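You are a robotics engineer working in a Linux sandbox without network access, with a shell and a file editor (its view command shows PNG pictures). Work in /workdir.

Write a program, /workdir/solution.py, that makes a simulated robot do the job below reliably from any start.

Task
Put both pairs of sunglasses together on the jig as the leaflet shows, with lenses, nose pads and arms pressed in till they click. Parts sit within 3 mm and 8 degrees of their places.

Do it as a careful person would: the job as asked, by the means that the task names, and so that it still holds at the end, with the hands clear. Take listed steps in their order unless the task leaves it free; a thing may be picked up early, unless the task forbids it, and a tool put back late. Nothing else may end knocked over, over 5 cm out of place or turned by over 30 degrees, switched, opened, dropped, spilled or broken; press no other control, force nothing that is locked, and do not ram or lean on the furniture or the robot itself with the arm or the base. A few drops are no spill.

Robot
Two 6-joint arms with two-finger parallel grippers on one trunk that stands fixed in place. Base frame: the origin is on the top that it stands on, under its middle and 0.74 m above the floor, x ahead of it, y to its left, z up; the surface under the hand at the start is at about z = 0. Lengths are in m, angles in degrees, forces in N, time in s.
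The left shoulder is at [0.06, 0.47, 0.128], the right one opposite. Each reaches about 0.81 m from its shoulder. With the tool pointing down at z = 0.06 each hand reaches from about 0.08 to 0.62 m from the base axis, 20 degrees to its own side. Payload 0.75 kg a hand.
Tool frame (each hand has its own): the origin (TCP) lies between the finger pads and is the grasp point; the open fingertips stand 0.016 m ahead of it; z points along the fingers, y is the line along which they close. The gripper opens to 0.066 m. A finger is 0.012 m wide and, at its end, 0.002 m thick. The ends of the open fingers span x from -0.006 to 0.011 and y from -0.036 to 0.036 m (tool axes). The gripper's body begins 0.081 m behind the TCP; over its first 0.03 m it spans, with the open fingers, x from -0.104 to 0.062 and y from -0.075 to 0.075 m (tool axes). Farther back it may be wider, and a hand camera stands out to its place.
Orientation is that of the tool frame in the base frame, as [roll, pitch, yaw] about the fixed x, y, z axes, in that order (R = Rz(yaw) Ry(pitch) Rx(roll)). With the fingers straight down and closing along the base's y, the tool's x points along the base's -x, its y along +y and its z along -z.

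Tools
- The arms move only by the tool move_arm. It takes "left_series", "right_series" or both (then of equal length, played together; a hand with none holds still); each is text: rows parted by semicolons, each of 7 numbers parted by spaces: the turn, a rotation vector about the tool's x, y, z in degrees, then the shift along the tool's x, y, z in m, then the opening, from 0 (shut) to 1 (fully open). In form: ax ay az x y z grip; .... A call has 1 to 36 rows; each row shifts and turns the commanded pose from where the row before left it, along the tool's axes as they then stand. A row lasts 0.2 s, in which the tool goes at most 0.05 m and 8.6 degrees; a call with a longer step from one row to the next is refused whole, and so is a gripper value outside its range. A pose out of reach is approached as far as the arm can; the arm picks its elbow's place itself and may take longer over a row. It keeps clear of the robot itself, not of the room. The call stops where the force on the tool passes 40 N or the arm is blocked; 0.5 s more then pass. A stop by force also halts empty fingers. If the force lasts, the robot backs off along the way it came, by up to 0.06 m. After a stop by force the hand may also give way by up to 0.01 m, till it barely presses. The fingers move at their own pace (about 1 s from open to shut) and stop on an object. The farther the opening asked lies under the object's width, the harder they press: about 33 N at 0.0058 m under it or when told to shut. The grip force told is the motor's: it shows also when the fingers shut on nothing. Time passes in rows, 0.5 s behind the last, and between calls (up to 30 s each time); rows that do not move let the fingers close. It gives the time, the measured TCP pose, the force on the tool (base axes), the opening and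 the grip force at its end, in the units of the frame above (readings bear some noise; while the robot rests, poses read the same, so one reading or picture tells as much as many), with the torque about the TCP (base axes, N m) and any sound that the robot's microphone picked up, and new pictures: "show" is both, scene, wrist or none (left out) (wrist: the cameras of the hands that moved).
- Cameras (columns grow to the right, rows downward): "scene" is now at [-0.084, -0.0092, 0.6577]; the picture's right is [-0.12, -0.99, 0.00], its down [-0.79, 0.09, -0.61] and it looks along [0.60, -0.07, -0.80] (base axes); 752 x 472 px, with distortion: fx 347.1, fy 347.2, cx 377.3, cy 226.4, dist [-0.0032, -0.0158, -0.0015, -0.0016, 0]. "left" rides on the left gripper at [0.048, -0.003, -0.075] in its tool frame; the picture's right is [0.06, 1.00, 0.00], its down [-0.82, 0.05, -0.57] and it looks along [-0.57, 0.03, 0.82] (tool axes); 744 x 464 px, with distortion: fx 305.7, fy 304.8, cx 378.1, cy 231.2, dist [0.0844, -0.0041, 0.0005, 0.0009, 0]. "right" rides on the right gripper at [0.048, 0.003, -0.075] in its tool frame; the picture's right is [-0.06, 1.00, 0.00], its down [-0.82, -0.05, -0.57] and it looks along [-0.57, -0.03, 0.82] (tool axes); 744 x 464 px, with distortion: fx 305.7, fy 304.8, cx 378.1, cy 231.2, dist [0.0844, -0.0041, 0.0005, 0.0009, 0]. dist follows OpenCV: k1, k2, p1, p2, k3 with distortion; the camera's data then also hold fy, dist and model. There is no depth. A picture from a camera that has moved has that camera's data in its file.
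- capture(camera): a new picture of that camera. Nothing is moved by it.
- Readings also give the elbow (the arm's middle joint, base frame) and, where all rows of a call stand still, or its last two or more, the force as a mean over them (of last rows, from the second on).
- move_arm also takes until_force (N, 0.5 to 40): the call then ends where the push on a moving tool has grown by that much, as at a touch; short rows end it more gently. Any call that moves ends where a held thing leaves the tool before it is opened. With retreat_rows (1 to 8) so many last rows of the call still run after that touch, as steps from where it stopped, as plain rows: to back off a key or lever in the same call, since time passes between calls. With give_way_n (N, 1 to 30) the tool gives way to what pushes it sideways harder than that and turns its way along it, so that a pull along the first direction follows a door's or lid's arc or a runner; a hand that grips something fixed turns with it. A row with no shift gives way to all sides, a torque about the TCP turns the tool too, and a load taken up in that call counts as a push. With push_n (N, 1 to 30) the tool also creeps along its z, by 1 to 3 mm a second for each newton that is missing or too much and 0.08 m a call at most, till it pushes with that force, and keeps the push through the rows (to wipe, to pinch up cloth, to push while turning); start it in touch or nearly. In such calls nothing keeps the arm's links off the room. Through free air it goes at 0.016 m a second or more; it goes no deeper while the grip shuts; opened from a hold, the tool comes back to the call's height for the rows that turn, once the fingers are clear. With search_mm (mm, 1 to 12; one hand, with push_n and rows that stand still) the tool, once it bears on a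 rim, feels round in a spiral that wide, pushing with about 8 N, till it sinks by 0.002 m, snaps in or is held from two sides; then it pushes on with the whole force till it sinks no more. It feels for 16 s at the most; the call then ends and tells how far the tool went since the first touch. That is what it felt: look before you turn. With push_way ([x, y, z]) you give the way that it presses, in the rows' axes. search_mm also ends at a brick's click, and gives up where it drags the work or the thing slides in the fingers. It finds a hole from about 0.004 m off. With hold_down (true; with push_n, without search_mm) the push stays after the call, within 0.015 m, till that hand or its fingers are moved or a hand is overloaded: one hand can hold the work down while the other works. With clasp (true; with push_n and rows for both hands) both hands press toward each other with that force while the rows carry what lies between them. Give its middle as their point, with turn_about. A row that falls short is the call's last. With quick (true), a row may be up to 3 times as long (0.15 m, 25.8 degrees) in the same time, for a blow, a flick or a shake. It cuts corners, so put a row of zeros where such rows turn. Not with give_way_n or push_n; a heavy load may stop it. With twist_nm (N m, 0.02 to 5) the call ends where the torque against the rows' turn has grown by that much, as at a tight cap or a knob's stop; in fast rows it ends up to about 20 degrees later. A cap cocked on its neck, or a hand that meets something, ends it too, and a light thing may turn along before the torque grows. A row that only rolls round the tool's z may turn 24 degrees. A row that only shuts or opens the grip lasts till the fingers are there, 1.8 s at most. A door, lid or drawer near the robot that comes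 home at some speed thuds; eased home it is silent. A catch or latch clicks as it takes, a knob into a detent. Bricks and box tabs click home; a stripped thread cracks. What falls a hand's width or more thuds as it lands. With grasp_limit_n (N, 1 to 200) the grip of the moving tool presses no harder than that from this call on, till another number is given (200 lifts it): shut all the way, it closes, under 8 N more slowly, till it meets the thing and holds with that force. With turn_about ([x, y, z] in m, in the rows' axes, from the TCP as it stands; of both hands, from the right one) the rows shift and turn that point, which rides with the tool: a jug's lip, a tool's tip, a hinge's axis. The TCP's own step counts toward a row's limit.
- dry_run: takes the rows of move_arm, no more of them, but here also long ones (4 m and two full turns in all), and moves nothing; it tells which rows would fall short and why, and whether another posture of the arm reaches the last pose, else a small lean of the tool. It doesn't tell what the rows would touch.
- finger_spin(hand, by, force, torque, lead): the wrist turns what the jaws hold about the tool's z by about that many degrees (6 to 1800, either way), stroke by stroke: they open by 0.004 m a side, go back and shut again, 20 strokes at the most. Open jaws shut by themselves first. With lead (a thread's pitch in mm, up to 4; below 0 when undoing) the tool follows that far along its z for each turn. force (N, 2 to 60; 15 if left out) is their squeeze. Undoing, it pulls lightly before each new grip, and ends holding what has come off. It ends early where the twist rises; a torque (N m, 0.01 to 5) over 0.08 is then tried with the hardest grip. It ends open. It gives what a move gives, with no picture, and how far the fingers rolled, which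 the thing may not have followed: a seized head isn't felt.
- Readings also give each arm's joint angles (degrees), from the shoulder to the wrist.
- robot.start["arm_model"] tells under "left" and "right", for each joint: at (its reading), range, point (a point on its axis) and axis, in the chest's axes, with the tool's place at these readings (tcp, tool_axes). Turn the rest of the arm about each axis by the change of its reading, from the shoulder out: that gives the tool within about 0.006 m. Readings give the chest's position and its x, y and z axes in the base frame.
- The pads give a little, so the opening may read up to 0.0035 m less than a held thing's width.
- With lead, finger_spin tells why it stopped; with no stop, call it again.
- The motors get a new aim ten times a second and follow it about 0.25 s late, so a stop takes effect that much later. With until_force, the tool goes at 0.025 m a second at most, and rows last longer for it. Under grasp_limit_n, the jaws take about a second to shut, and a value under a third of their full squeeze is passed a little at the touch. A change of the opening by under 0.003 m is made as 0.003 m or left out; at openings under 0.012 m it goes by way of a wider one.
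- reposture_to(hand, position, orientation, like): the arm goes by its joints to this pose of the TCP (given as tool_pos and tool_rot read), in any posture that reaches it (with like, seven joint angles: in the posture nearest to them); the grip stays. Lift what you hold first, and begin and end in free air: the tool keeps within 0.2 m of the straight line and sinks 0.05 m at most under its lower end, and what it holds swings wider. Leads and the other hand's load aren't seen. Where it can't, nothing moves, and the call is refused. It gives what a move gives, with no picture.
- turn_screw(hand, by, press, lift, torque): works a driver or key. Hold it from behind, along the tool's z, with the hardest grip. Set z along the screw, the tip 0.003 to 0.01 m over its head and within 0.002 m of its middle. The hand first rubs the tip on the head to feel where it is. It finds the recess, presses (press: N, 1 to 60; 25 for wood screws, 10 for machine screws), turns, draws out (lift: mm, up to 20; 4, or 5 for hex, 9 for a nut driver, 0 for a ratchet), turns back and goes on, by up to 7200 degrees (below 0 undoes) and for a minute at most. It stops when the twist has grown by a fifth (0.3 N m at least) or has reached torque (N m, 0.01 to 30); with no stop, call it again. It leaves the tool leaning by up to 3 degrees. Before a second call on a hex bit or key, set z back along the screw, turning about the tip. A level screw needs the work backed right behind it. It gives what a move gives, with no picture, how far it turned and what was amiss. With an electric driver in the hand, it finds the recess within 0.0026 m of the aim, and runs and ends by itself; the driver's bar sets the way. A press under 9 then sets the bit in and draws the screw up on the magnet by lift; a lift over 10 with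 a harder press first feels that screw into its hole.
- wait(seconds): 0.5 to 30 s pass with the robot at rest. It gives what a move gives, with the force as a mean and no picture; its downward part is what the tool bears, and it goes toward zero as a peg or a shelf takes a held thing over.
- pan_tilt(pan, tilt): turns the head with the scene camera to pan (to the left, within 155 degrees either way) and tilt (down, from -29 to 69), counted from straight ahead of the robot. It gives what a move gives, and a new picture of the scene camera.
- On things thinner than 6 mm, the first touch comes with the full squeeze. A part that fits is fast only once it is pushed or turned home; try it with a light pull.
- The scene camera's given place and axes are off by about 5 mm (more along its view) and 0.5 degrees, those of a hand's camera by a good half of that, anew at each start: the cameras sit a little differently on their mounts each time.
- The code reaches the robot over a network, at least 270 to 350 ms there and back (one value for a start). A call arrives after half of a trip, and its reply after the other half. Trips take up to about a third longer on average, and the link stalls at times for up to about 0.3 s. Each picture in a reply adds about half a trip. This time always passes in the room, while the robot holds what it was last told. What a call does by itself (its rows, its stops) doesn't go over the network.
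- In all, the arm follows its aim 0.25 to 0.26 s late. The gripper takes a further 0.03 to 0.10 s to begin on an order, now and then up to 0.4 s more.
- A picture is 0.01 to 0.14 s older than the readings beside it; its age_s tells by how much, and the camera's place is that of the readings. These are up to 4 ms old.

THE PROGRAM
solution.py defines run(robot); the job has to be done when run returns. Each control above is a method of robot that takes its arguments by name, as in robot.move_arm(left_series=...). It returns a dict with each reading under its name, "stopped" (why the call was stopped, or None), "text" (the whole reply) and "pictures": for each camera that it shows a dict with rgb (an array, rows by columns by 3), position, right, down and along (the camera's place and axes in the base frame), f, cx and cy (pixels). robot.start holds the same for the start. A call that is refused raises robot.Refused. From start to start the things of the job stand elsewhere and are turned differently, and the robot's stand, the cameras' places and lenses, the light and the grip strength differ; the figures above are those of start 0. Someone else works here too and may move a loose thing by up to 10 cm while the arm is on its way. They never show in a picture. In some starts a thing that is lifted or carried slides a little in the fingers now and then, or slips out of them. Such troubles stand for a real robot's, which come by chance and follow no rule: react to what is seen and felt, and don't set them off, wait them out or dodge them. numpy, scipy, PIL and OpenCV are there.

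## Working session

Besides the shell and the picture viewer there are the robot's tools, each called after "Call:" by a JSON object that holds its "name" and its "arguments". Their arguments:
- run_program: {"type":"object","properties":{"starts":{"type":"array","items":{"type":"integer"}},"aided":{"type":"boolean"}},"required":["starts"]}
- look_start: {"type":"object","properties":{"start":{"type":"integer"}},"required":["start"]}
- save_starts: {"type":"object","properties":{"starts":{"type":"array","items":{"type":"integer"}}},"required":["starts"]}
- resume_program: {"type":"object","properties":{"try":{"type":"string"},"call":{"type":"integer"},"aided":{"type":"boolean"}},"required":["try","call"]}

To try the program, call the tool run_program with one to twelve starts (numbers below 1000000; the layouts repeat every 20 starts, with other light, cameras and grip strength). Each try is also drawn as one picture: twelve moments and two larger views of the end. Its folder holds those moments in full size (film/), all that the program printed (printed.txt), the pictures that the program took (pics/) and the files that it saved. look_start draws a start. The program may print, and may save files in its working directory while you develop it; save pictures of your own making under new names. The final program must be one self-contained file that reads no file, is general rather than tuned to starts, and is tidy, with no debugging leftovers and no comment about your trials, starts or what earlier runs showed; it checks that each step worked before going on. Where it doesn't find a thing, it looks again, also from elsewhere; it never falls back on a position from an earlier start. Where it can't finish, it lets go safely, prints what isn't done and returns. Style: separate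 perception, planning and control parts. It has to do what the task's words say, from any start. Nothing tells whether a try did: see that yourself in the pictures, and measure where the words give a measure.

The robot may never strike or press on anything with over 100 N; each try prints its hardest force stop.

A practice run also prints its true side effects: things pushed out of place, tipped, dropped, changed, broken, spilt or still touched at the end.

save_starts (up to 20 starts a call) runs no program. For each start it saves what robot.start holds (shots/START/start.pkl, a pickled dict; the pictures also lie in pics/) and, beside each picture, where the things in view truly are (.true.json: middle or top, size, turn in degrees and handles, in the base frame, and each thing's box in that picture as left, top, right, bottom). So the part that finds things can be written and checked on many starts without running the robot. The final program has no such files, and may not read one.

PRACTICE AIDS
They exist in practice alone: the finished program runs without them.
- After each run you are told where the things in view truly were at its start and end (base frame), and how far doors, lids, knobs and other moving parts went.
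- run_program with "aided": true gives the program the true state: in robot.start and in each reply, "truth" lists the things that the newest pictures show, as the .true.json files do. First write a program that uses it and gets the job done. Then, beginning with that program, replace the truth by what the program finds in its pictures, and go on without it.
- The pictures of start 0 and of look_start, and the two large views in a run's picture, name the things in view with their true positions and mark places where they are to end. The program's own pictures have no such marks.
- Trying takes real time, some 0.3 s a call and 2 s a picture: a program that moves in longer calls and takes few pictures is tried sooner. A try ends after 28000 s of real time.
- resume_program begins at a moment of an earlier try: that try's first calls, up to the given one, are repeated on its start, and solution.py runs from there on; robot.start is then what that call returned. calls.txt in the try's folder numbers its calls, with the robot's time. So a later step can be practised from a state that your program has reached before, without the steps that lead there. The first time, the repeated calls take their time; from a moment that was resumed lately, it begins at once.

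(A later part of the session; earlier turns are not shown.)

View /workdir/pics/m4.png

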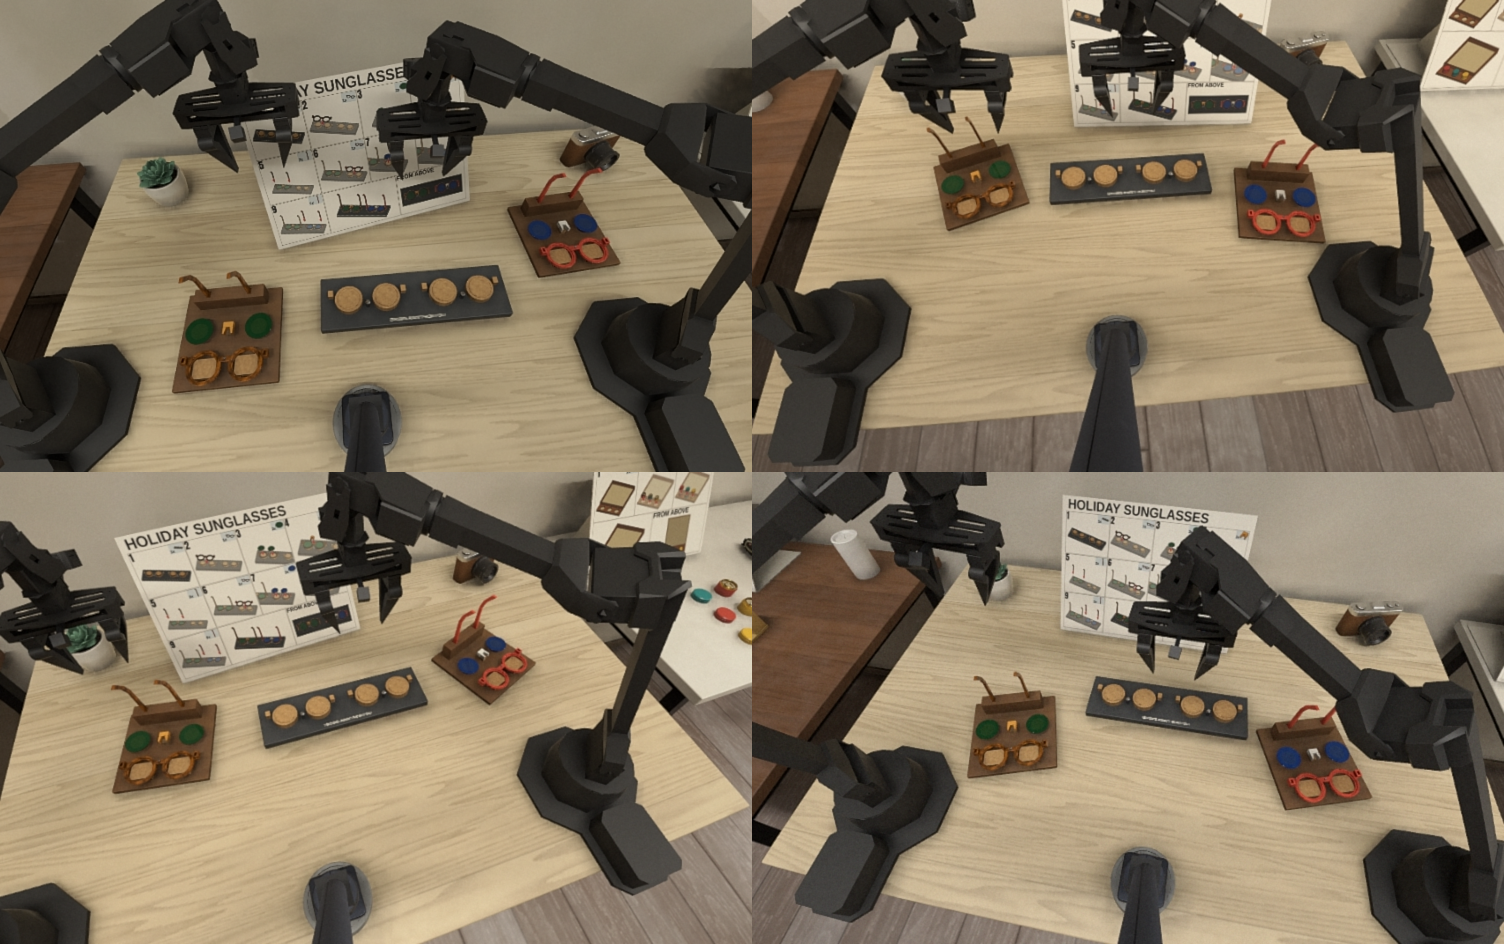

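View /workdir/pics/m8.png

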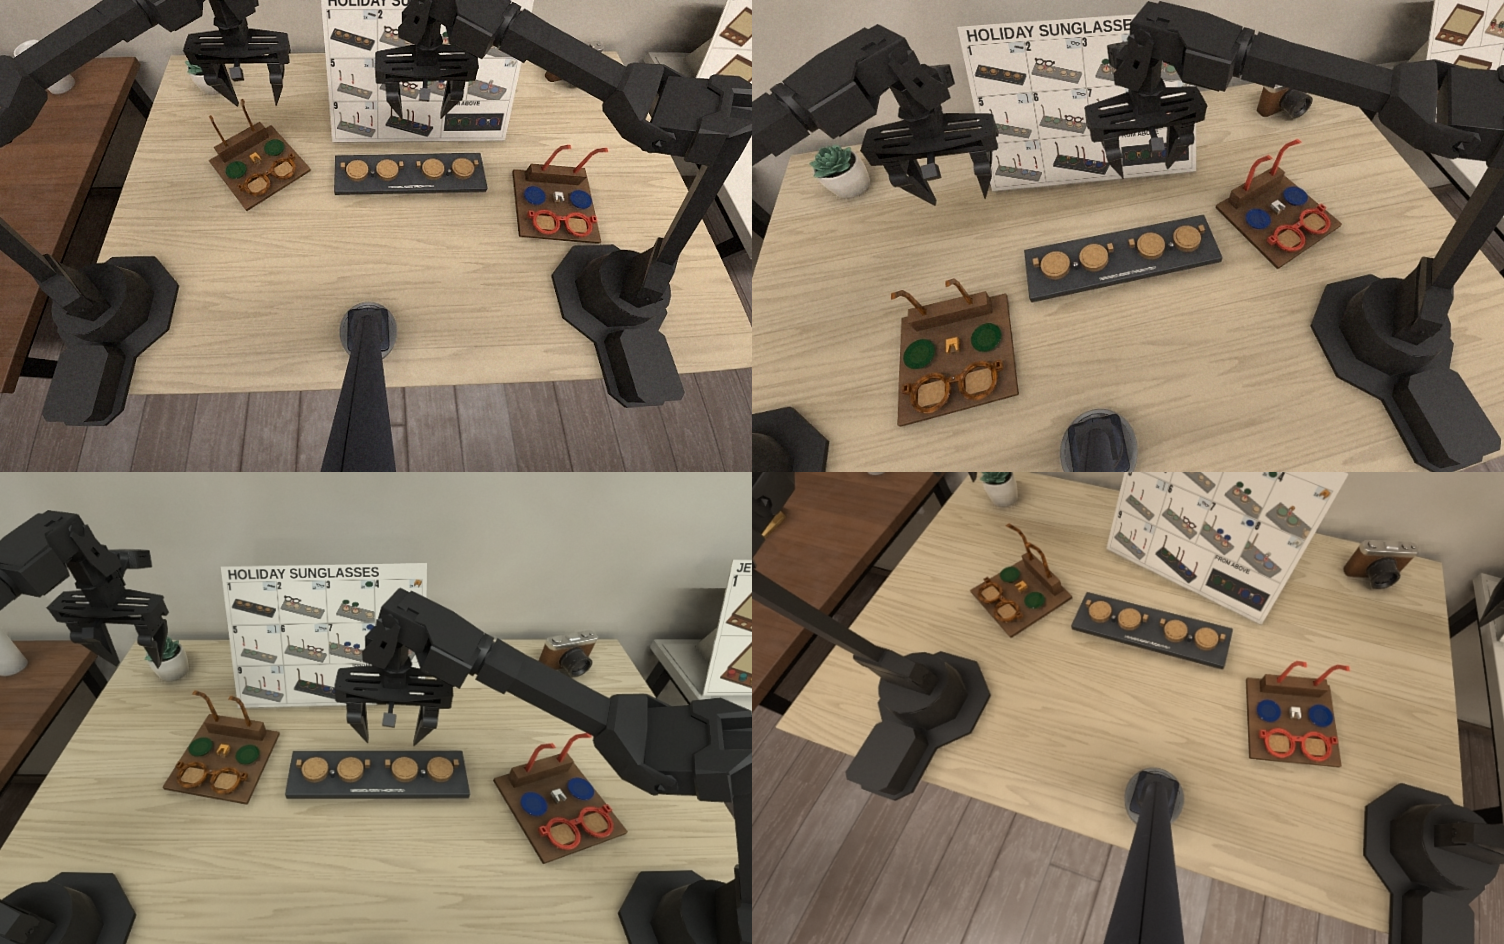

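View /workdir/pics/m16.png

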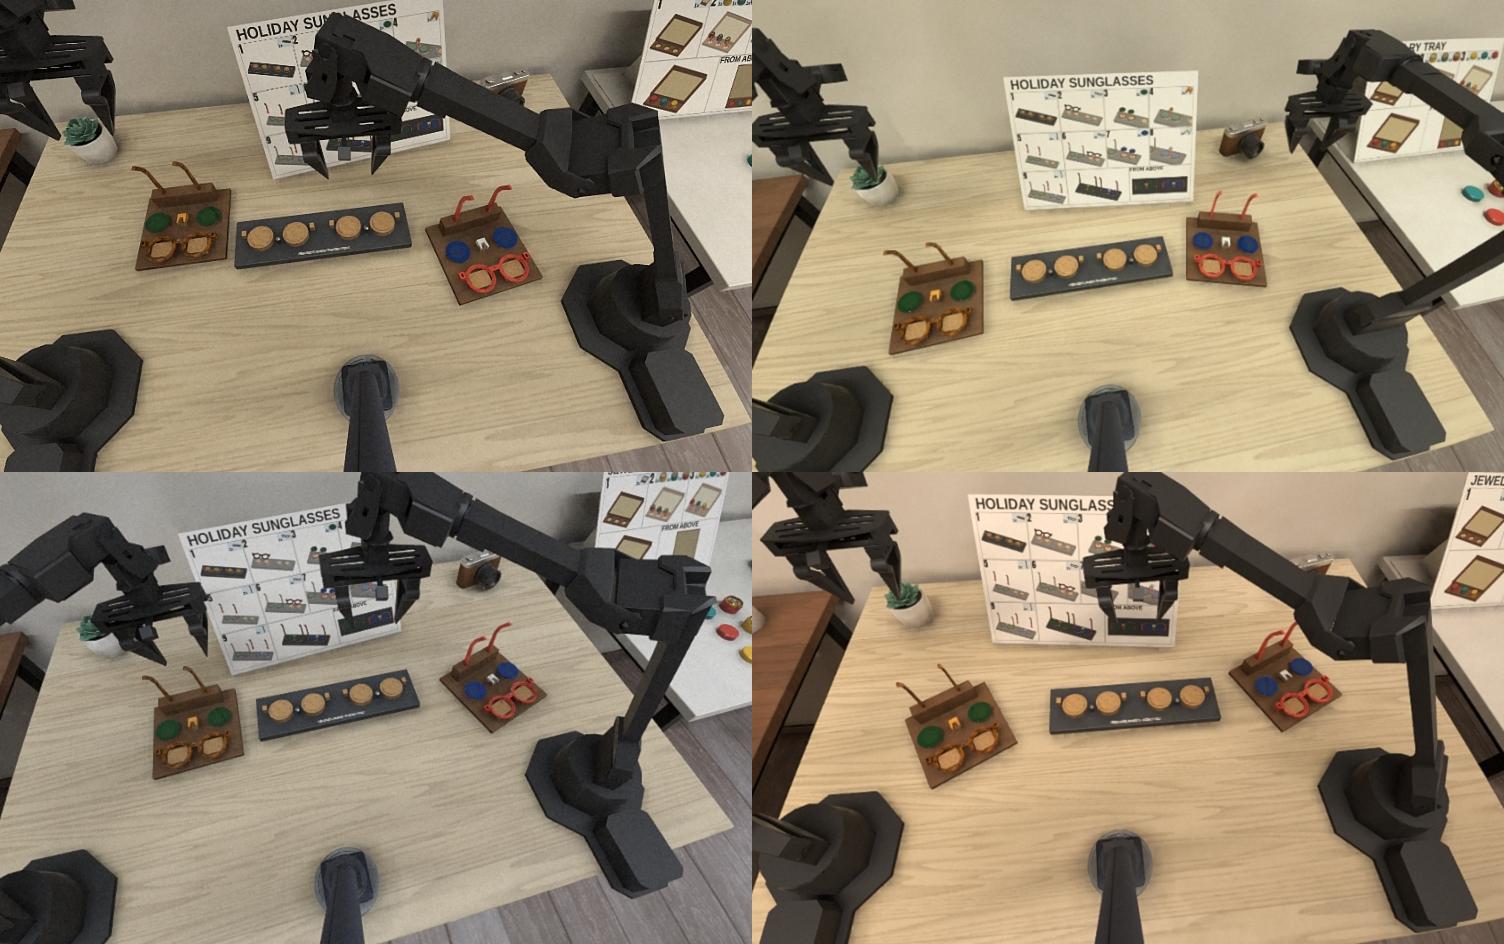

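```bash
cd /workdir; cat > lib0.py <<'E'
import numpy as np, pickle
from scipy.spatial.transform import Rotation as Rot
np.set_printoptions(precision=4,suppress=True,linewidth=160)
def RPY(r): return Rot.from_euler('xyz',r,degrees=True).as_matrix()
def down(yaw=0,pitch=0,roll=0):
    "fingers down; yaw about base z; pitch>0 leans fingers toward the camera's viewing way"
    return Rot.from_euler('z',yaw,degrees=True).as_matrix()@np.diag([-1.,1,-1])@Rot.from_euler('yx',[-pitch,roll],degrees=True).as_matrix()
LOG=[]
class Arm:
    def __init__(s,robot,side):
        s.r=robot;s.side=side;s.upd(robot.start);s.cp=s.p.copy();s.cR=s.R.copy();s.g=1.0
    def upd(s,o):
        s.o=o;s.p=np.array(o[s.side+'_tool_pos']);s.R=RPY(o[s.side+'_tool_rot']);s.f=np.array(o[s.side+'_contact_force']);s.w=o[s.side+'_width']
    def rows(s,p,R,g,step=0.03,ang=6,frm=None):
        p0,R0=frm if frm else (s.cp,s.cR)
        rv=Rot.from_matrix(R0.T@R).as_rotvec(degrees=True);d=np.array(p)-p0
        n=max(1,int(np.ceil(max(np.linalg.norm(d)/step,np.linalg.norm(rv)/ang))))
        out=[];Rc=R0.copy();dR=Rot.from_rotvec(rv/n,degrees=True).as_matrix()
        for i in range(n):
            out.append(list(rv/n)+list(Rc.T@d/n)+[g]);Rc=Rc@dR
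        return out
    def send(s,rows,**k):
        t='; '.join(' '.join('%.6f'%v for v in r) for r in rows)
        o=s.r.move_arm(**{s.side+'_series':t},**k);s.upd(o);LOG.append(o);return o
    def go(s,p,R=None,g=None,step=0.03,ang=6,hold=0,tag='',**k):
        R=s.cR if R is None else R; s.g=s.g if g is None else g
        rows=s.rows(p,R,s.g,step,ang)+[[0]*6+[s.g]]*hold
        while len(rows)>36: s.send(rows[:36]);rows=rows[36:]
        o=s.send(rows,**k);s.cp=np.array(p,float);s.cR=R
        print(tag,s.side,'t',o['time_s'],'cmd',s.cp,'err',(s.p-s.cp)*1000,'rot',Rot.from_matrix(s.R@R.T).as_rotvec(degrees=True).round(2),'f',s.f,'w',s.w,o['stopped'])
        return o
def dump(): pickle.dump(LOG,open('log.pkl','wb'))
E
cat > body.py <<'E'
def run(robot):
    L=Arm(robot,'left');R=Arm(robot,'right')
    print([k for k in dir(robot) if not k.startswith('_')])
    # leaflet, start 0
    for z,x,pit in [(0.30,0.42,35),(0.20,0.42,35),(0.12,0.40,35)]:
        for y in (0.03,-0.08,-0.19) if z!=0.2 else (-0.19,-0.08,0.03):
            o=R.go([x,y,z],down(0,pit+20),show='wrist',hold=2)
    print(o['text'])
    R.go([0.33,-0.08,0.2],down(0,0))
    R.go([0.385,-0.08,0.08],down(0,0),show='wrist',hold=2)
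    R.go([0.385,-0.08,0.2],down(0,0))
    R.go([0.25,-0.31,0.2],down(-8,0))
    R.go([0.25,-0.31,0.12],down(-8,0),show='wrist',hold=2)
    R.go([0.27,-0.31,0.07],down(-8,0),show='wrist',hold=2)
    R.go([0.22,-0.31,0.10],down(-8,30),show='wrist',hold=2)
    L.go([0.25,0.283,0.2],down(2,0))
    L.go([0.25,0.283,0.12],down(2,0),show='wrist',hold=2)
    L.go([0.26,0.283,0.07],down(2,0),show='wrist',hold=2)
    L.go([0.21,0.283,0.10],down(2,30),show='wrist',hold=2)
    dump()
E
cat lib0.py body.py > solution.py; python3 -c "
exec(open('lib0.py').read()); print(down(0,30))"
```

```text
[[-0.866  0.     0.5  ]
 [ 0.     1.     0.   ]
 [-0.5    0.    -0.866]]
```

Call:
{"name": "run_program", "arguments": {"starts": [0], "aided": true}}

```text
start 0: the program ran to its end; ended at 44 s after 20 calls; force stops 0; side effects: none; picture: runs/003_start0/film.png
truly, at the start (base frame, m): tortoiseshell sunglasses front middle [0.232, 0.282, 0.026], turned -88.0 degrees; coral sunglasses front middle [0.239, -0.307, 0.026], turned -98.0 degrees; green lens middle [0.293, 0.334, 0.023], turned -88.0 degrees; green lens middle [0.297, 0.234, 0.023], turned -88.0 degrees; orange nose pad middle [0.294, 0.284, 0.025], turned -88.0 degrees; tortoiseshell sunglasses arm middle [0.338, 0.32, 0.08], turned -88.0 degrees; tortoiseshell sunglasses arm middle [0.34, 0.25, 0.08], turned -88.0 degrees; blue lens middle [0.308, -0.266, 0.023], turned -98.0 degrees; blue lens middle [0.294, -0.365, 0.023], turned -98.0 degrees; white nose pad middle [0.301, -0.316, 0.025], turned -98.0 degrees; coral sunglasses arm middle [0.35, -0.288, 0.08], turned -98.0 degrees; coral sunglasses arm middle [0.34, -0.357, 0.08], turned -98.0 degrees; sunglasses jig middle [0.35,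 0.0, 0.018], turned -90.0 degrees; tortoiseshell parts board middle [0.287, 0.284, 0.022], turned -88.0 degrees; leaflet middle [0.556, -0.084, 0.133], turned -85.0 degrees; coral parts board middle [0.293, -0.315, 0.022], turned -98.0 degrees
truly, at the end (base frame, m): tortoiseshell sunglasses front middle [0.232, 0.282, 0.026], turned -88.0 degrees; coral sunglasses front middle [0.239, -0.307, 0.026], turned -98.0 degrees; green lens middle [0.293, 0.334, 0.023], turned -88.0 degrees; green lens middle [0.297, 0.234, 0.023], turned -88.0 degrees; orange nose pad middle [0.294, 0.284, 0.025], turned -88.0 degrees; tortoiseshell sunglasses arm middle [0.338, 0.32, 0.08], turned -88.0 degrees; tortoiseshell sunglasses arm middle [0.34, 0.25, 0.08], turned -88.0 degrees; blue lens middle [0.308, -0.266, 0.023], turned -98.0 degrees; blue lens middle [0.294, -0.365, 0.023], turned -98.0 degrees; white nose pad middle [0.301, -0.316, 0.025], turned -98.0 degrees; coral sunglasses arm middle [0.35, -0.288, 0.08], turned -98.0 degrees; coral sunglasses arm middle [0.34, -0.357, 0.08], turned -98.0 degrees; tortoiseshell parts board middle [0.287, 0.284, 0.022], turned -88.0 degrees; coral parts board middle [0.293, -0.315, 0.022], turned -98.0 degrees; sunglasses jig middle [0.35, 0.0, 0.018], turned -90.0 degrees; leaflet middle [0.556, -0.084, 0.133], turned -85.0 degrees
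4] f [-3.9 -8.4 -1.1] w 0.066 None
 right t 15.9 cmd [0.4  0.03 0.12] err [-15.1  -5.5   2.5] rot [ 0.62  2.99 -0.3 ] f [0.3 1.9 1.9] w 0.066 None
 right t 18.1 cmd [ 0.4  -0.08  0.12] err [-16.2  -5.   -9.2] rot [-0.61  3.4  -0.3 ] f [ 3.   7.3 -2.3] w 0.066 None
 right t 20.3 cmd [ 0.4  -0.19  0.12] err [-16.7  -2.9  -7.2] rot [-0.12  3.3  -0.26] f [ 3.2  6.2 -1.4] w 0.066 None
time_s: 20.3
left_tool_pos: [0.3282, 0.3182, 0.264]
left_tool_rot: [179.6, -0.5, 179.9]
left_contact_force: [1.2, 0.0, -0.3]
left_mean force: [0.76, -0.62, 0.41]
left_moment: [0.01, 0.01, 0.02]
left_width: 0.066
left_grip_force: 0.0
left_joint angles: [29.6, -9.0, 0.0, 93.2, 0.0, 96.4, 29.4]
left_elbow: [0.07, 0.4639, 0.4339]
right_tool_pos: [0.3833, -0.1929, 0.1128]
right_tool_rot: [-179.8, 51.7, 179.9]
right_contact_force: [3.2, 6.2, -1.4]
right_mean force: [2.77, 5.79, -1.59]
right_moment: [-0.05, -0.04, -0.12]
right_width: 0.066
right_grip_force: 0.0
right_joint angles: [59.0, 5.4, 0.0, 122.5, -70.1, 45.8, 108.7]
right_elbow: [0.1049, -0.3951, 0.4209]
right joints allow a turn about the tool's z of: [60.0, -280.0]
chest position: [0.0, 0.0, 0.1281]
chest axes: [[1.0, 0.0, 0.0], [0.0, 1.0, 0.0], [0.0, 0.0, 1.0]]
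head pan, tilt: [-6.9, 52.7]
 right t 23.3 cmd [ 0.33 -0.08  0.2 ] err [-13.8  -5.9   0.6] rot [0.39 2.7  0.39] f [-4.3 -6.6 -3.7] w 0.066 None
 right t 25.5 cmd [ 0.385 -0.08   0.08 ] err [-17.4  -2.3   1.9] rot [0.79 2.6  0.28] f [0.4 1.8 2.5] w 0.066 None
 right t 27.6 cmd [ 0.385 -0.08   0.2  ] err [-15.   -4.8  -8.2] rot [-0.11  3.4   0.5 ] f [-4.4 -5.  -3.7] w 0.066 None
 right t 30.2 cmd [ 0.25 -0.31  0.2 ] err [-10.1  -1.8   3. ] rot [0.81 2.92 0.09] f [3.7 2.7 2.9] w 0.066 None
 right t 32.0 cmd [ 0.25 -0.31  0.12] err [-15.8  -4.5   7.6] rot [ 0.96  2.49 -0.11] f [0.  0.  2.8] w 0.066 None
 right t 33.9 cmd [ 0.27 -0.31  0.07] err [-19.4  -0.9   6.8] rot [0.94 2.39 0.19] f [0.  1.5 3.5] w 0.066 None
 right t 36.3 cmd [ 0.22 -0.31  0.1 ] err [-16.3  -1.7   4.2] rot [ 0.66  2.73 -0.06] f [1.9 4.5 0.3] w 0.066 None
 left t 38.2 cmd [0.25  0.283 0.2  ] err [ 1.6 -0.5 -1.4] rot [ 0.2   0.11 -0.1 ] f [ 4.4 -3.7  2.5] w 0.066 None
 left t 40.0 cmd [0.25  0.283 0.12 ] err [ 0.8 -0.6  3.8] rot [-0.28 -0.51 -0.1 ] f [ 0.3 -0.4  3.8] w 0.066 None
 left t 41.8 cmd [0.26  0.283 0.07 ] err [ 1.  -3.6  3.8] rot [-0.28 -0.51 -0.2 ] f [ 0.6 -0.4  2.2] w 0.066 None
 left t 44.2 cmd [0.21  0.283 0.1  ] err [ 3.1 -2.7 -0.3] rot [ 0.01 -0.2   0.1 ] f [ 3.  -4.6 -0.9] w 0.066 None
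```

```bash
cd /workdir; head -8 runs/003_start0/printed.txt; ls runs/003_start0 runs/003_start0/pics | head -80; cat runs/003_start0/calls.txt | cut -c1-200 | head -5
```

```text
['Refused', 'start']
 right t 2.7 cmd [0.42 0.03 0.3 ] err [-7.7 -3.4 -9.2] rot [-0.06  3.3   0.02] f [ 0.4  0.6 -0.6] w 0.066 None
 right t 5.1 cmd [ 0.42 -0.08  0.3 ] err [ -6.8  -2.1 -11.2] rot [-0.62  3.7  -0.1 ] f [4.  8.7 3.4] w 0.066 None
 right t 7.3 cmd [ 0.42 -0.19  0.3 ] err [-6.2 -3.1 -8.5] rot [ 0.07  3.4  -0.22] f [3.5 6.3 2.4] w 0.066 None
 right t 9.5 cmd [ 0.42 -0.19  0.2 ] err [-12.7  -6.2   0.1] rot [ 0.99  2.79 -0.31] f [-0.3  1.3  2.6] w 0.066 None
 right t 11.7 cmd [ 0.42 -0.08  0.2 ] err [-12.7  -5.8  -5.5] rot [ 0.25  3.1  -0.08] f [-2.8 -7.5 -1.6] w 0.066 None
 right t 13.9 cmd [0.42 0.03 0.2 ] err [-12.3  -5.6  -3.4] rot [ 0.13  3.   -0.14] f [-3.9 -8.4 -1.1] w 0.066 None
 right t 15.9 cmd [0.4  0.03 0.12] err [-15.1  -5.5   2.5] rot [ 0.62  2.99 -0.3 ] f [0.3 1.9 1.9] w 0.066 None
runs/003_start0:
calls.txt
film
film.png
log.pkl
pics
printed.txt
solution.py

runs/003_start0/pics:
000_left.json
000_left.png
000_right.json
000_right.png
000_scene.json
000_scene.png
001_right.json
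001_right.png
002_right.json
002_right.png
004_right.json
004_right.png
005_right.json
005_right.png
006_right.json
006_right.png
008_right.json
008_right.png
009_right.json
009_right.png
010_right.json
010_right.png
012_right.json
012_right.png
015_right.json
015_right.png
019_right.json
019_right.png
020_right.json
020_right.png
021_right.json
021_right.png
024_left.json
024_left.png
025_left.json
025_left.png
027_left.json
027_left.png
1 2.7 s move_arm
2 5.1 s move_arm
3 7.3 s move_arm
4 9.5 s move_arm
5 11.7 s move_arm
```

```bash
cd /workdir; cat > mont.py <<'E'
import cv2,sys,numpy as np
def mont(files,out,cols=2,scale=1,rot=True,crop=None):
    ims=[]
    for f in files:
        im=cv2.imread(f) if isinstance(f,str) else f
        if crop: im=im[crop[1]:crop[3],crop[0]:crop[2]]
        if rot: im=im[::-1,::-1]
        im=cv2.resize(im,None,fx=scale,fy=scale,interpolation=cv2.INTER_CUBIC if scale>1 else cv2.INTER_AREA)
        if isinstance(f,str): cv2.putText(im,f.split('/')[-1],(3,14),0,0.5,(0,255,255),1)
        ims.append(im)
    h=max(i.shape[0] for i in ims);w=max(i.shape[1] for i in ims)
    ims=[np.pad(i,((0,h-i.shape[0]),(0,w-i.shape[1]),(0,0))) for i in ims]
    while len(ims)%cols: ims.append(np.zeros_like(ims[0]))
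    cv2.imwrite(out,np.vstack([np.hstack(ims[i:i+cols]) for i in range(0,len(ims),cols)]))
E
python3 -c "
from mont import *
d='runs/003_start0/pics/'
mont([d+n+'_right.png' for n in ['001','002','004','008','006','005']],'pics/a.png')
mont([d+n+'_right.png' for n in ['009','010','012','015']],'pics/b.png')
mont([d+n+'.png' for n in ['019_right','020_right','021_right','024_left','025_left','027_left']],'pics/c.png')
"
```

```text
(no output)
```

View /workdir/pics/a.png

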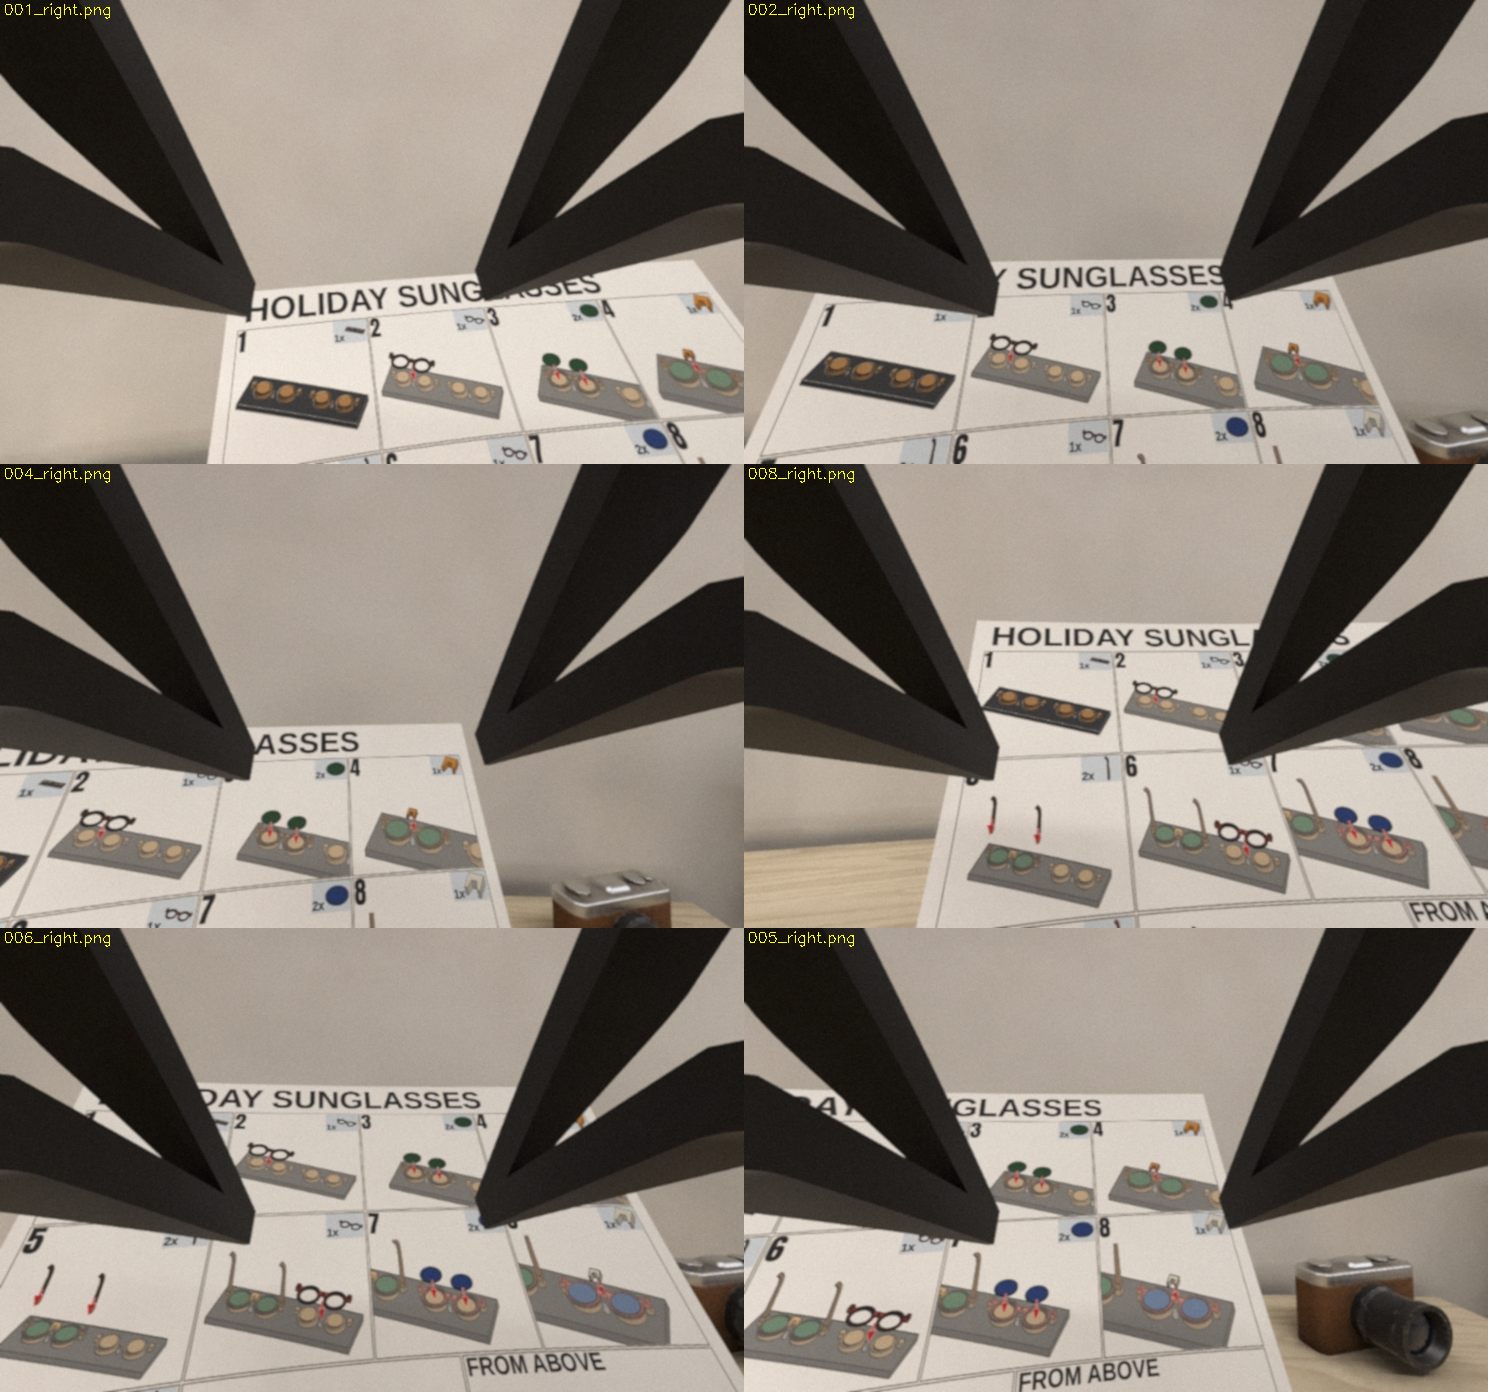

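View /workdir/pics/b.png

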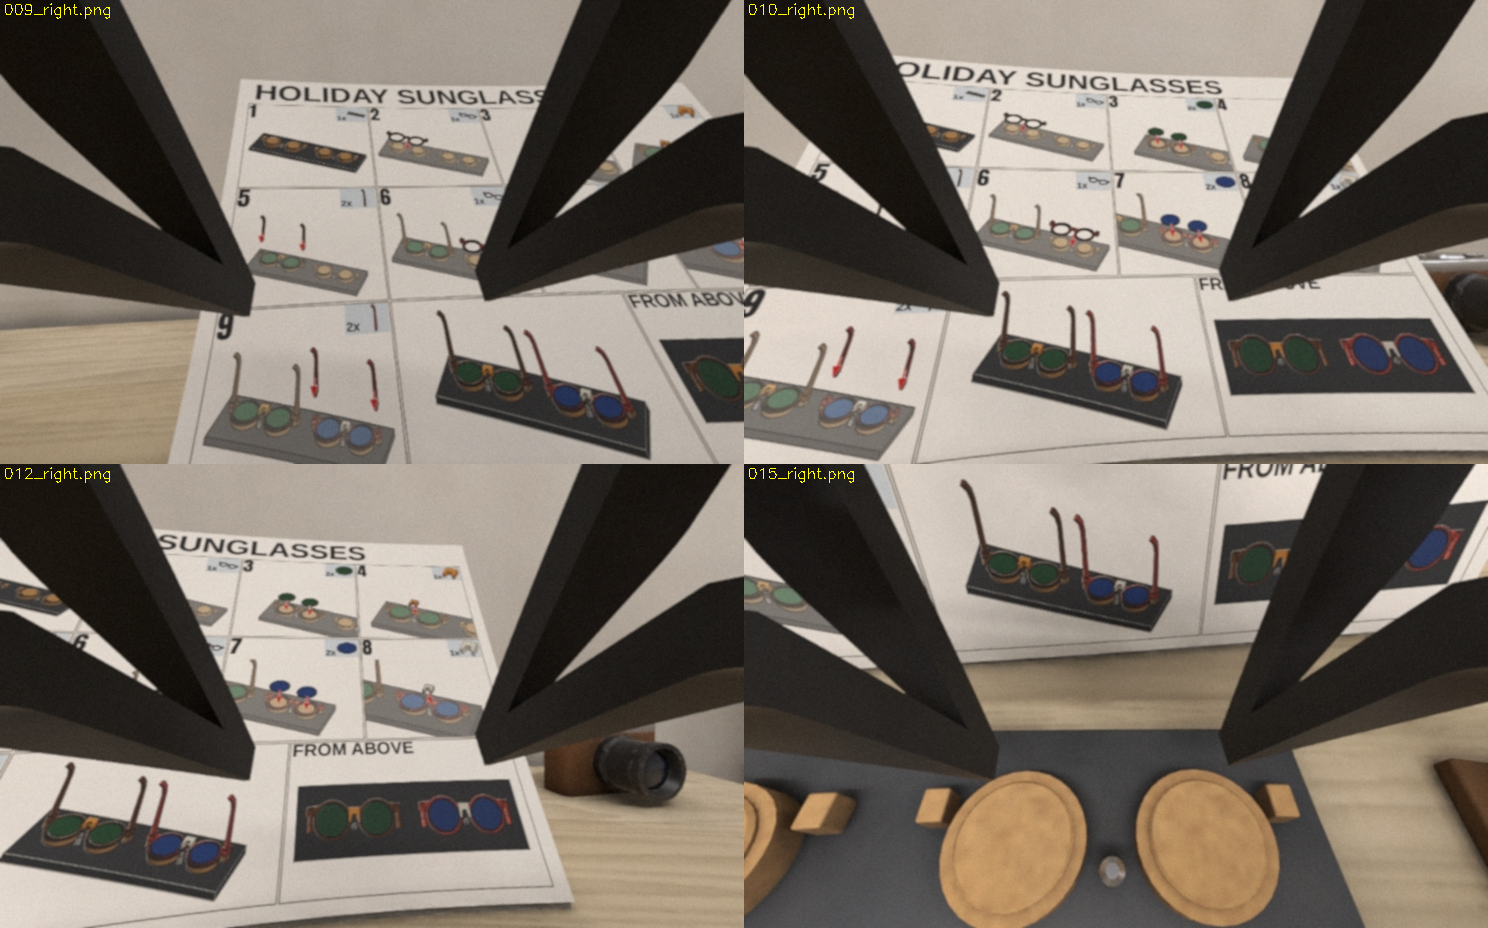

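View /workdir/pics/c.png

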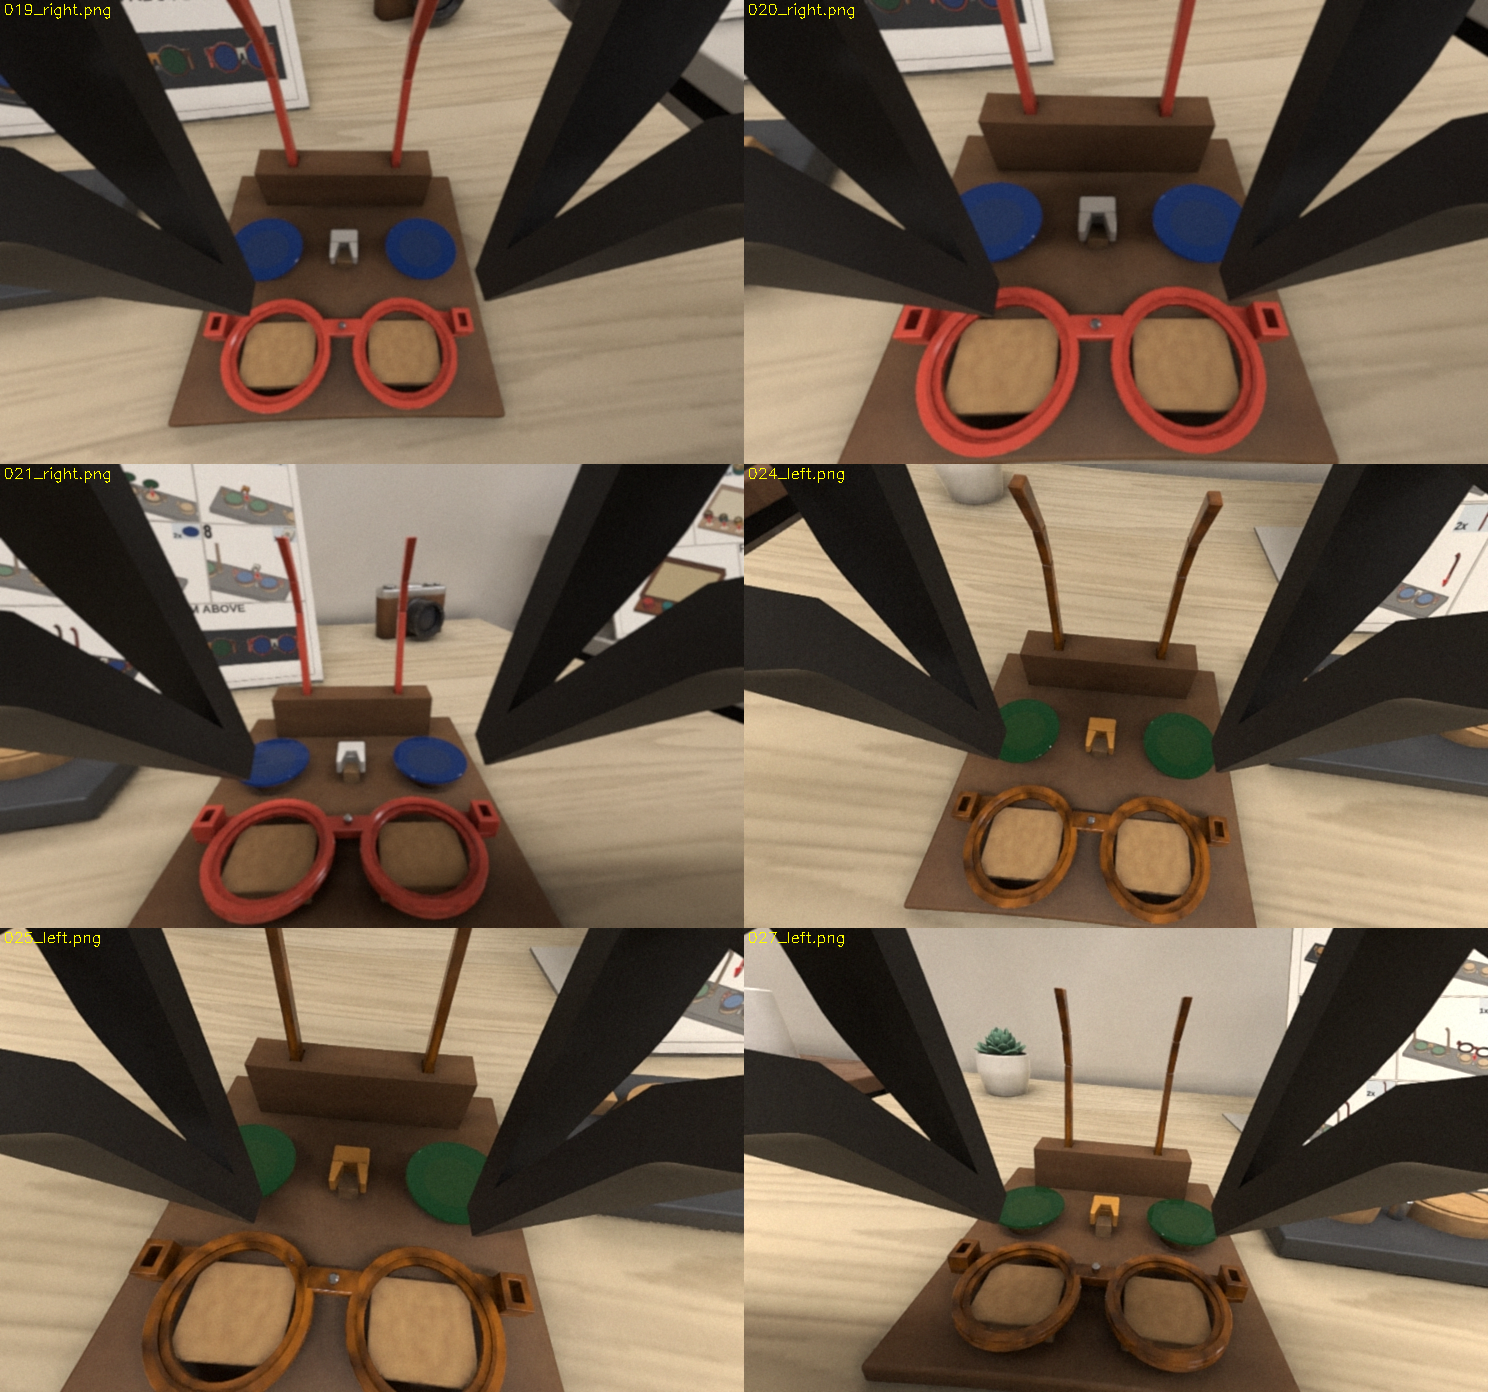

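```bash
cd /workdir; python3 -c "
import cv2,numpy as np
d='runs/003_start0/pics/'
def c(n,x0,y0,x1,y1,s): return cv2.resize(cv2.imread(d+n+'.png')[::-1,::-1][y0:y1,x0:x1],None,fx=s,fy=s,interpolation=cv2.INTER_CUBIC)
a=c('020_right',130,170,580,464,3.2); b=c('021_right',130,260,580,464,3.2)
cv2.imwrite('pics/a.png',np.vstack([a,b]))
"
```

```text
(no output)
```

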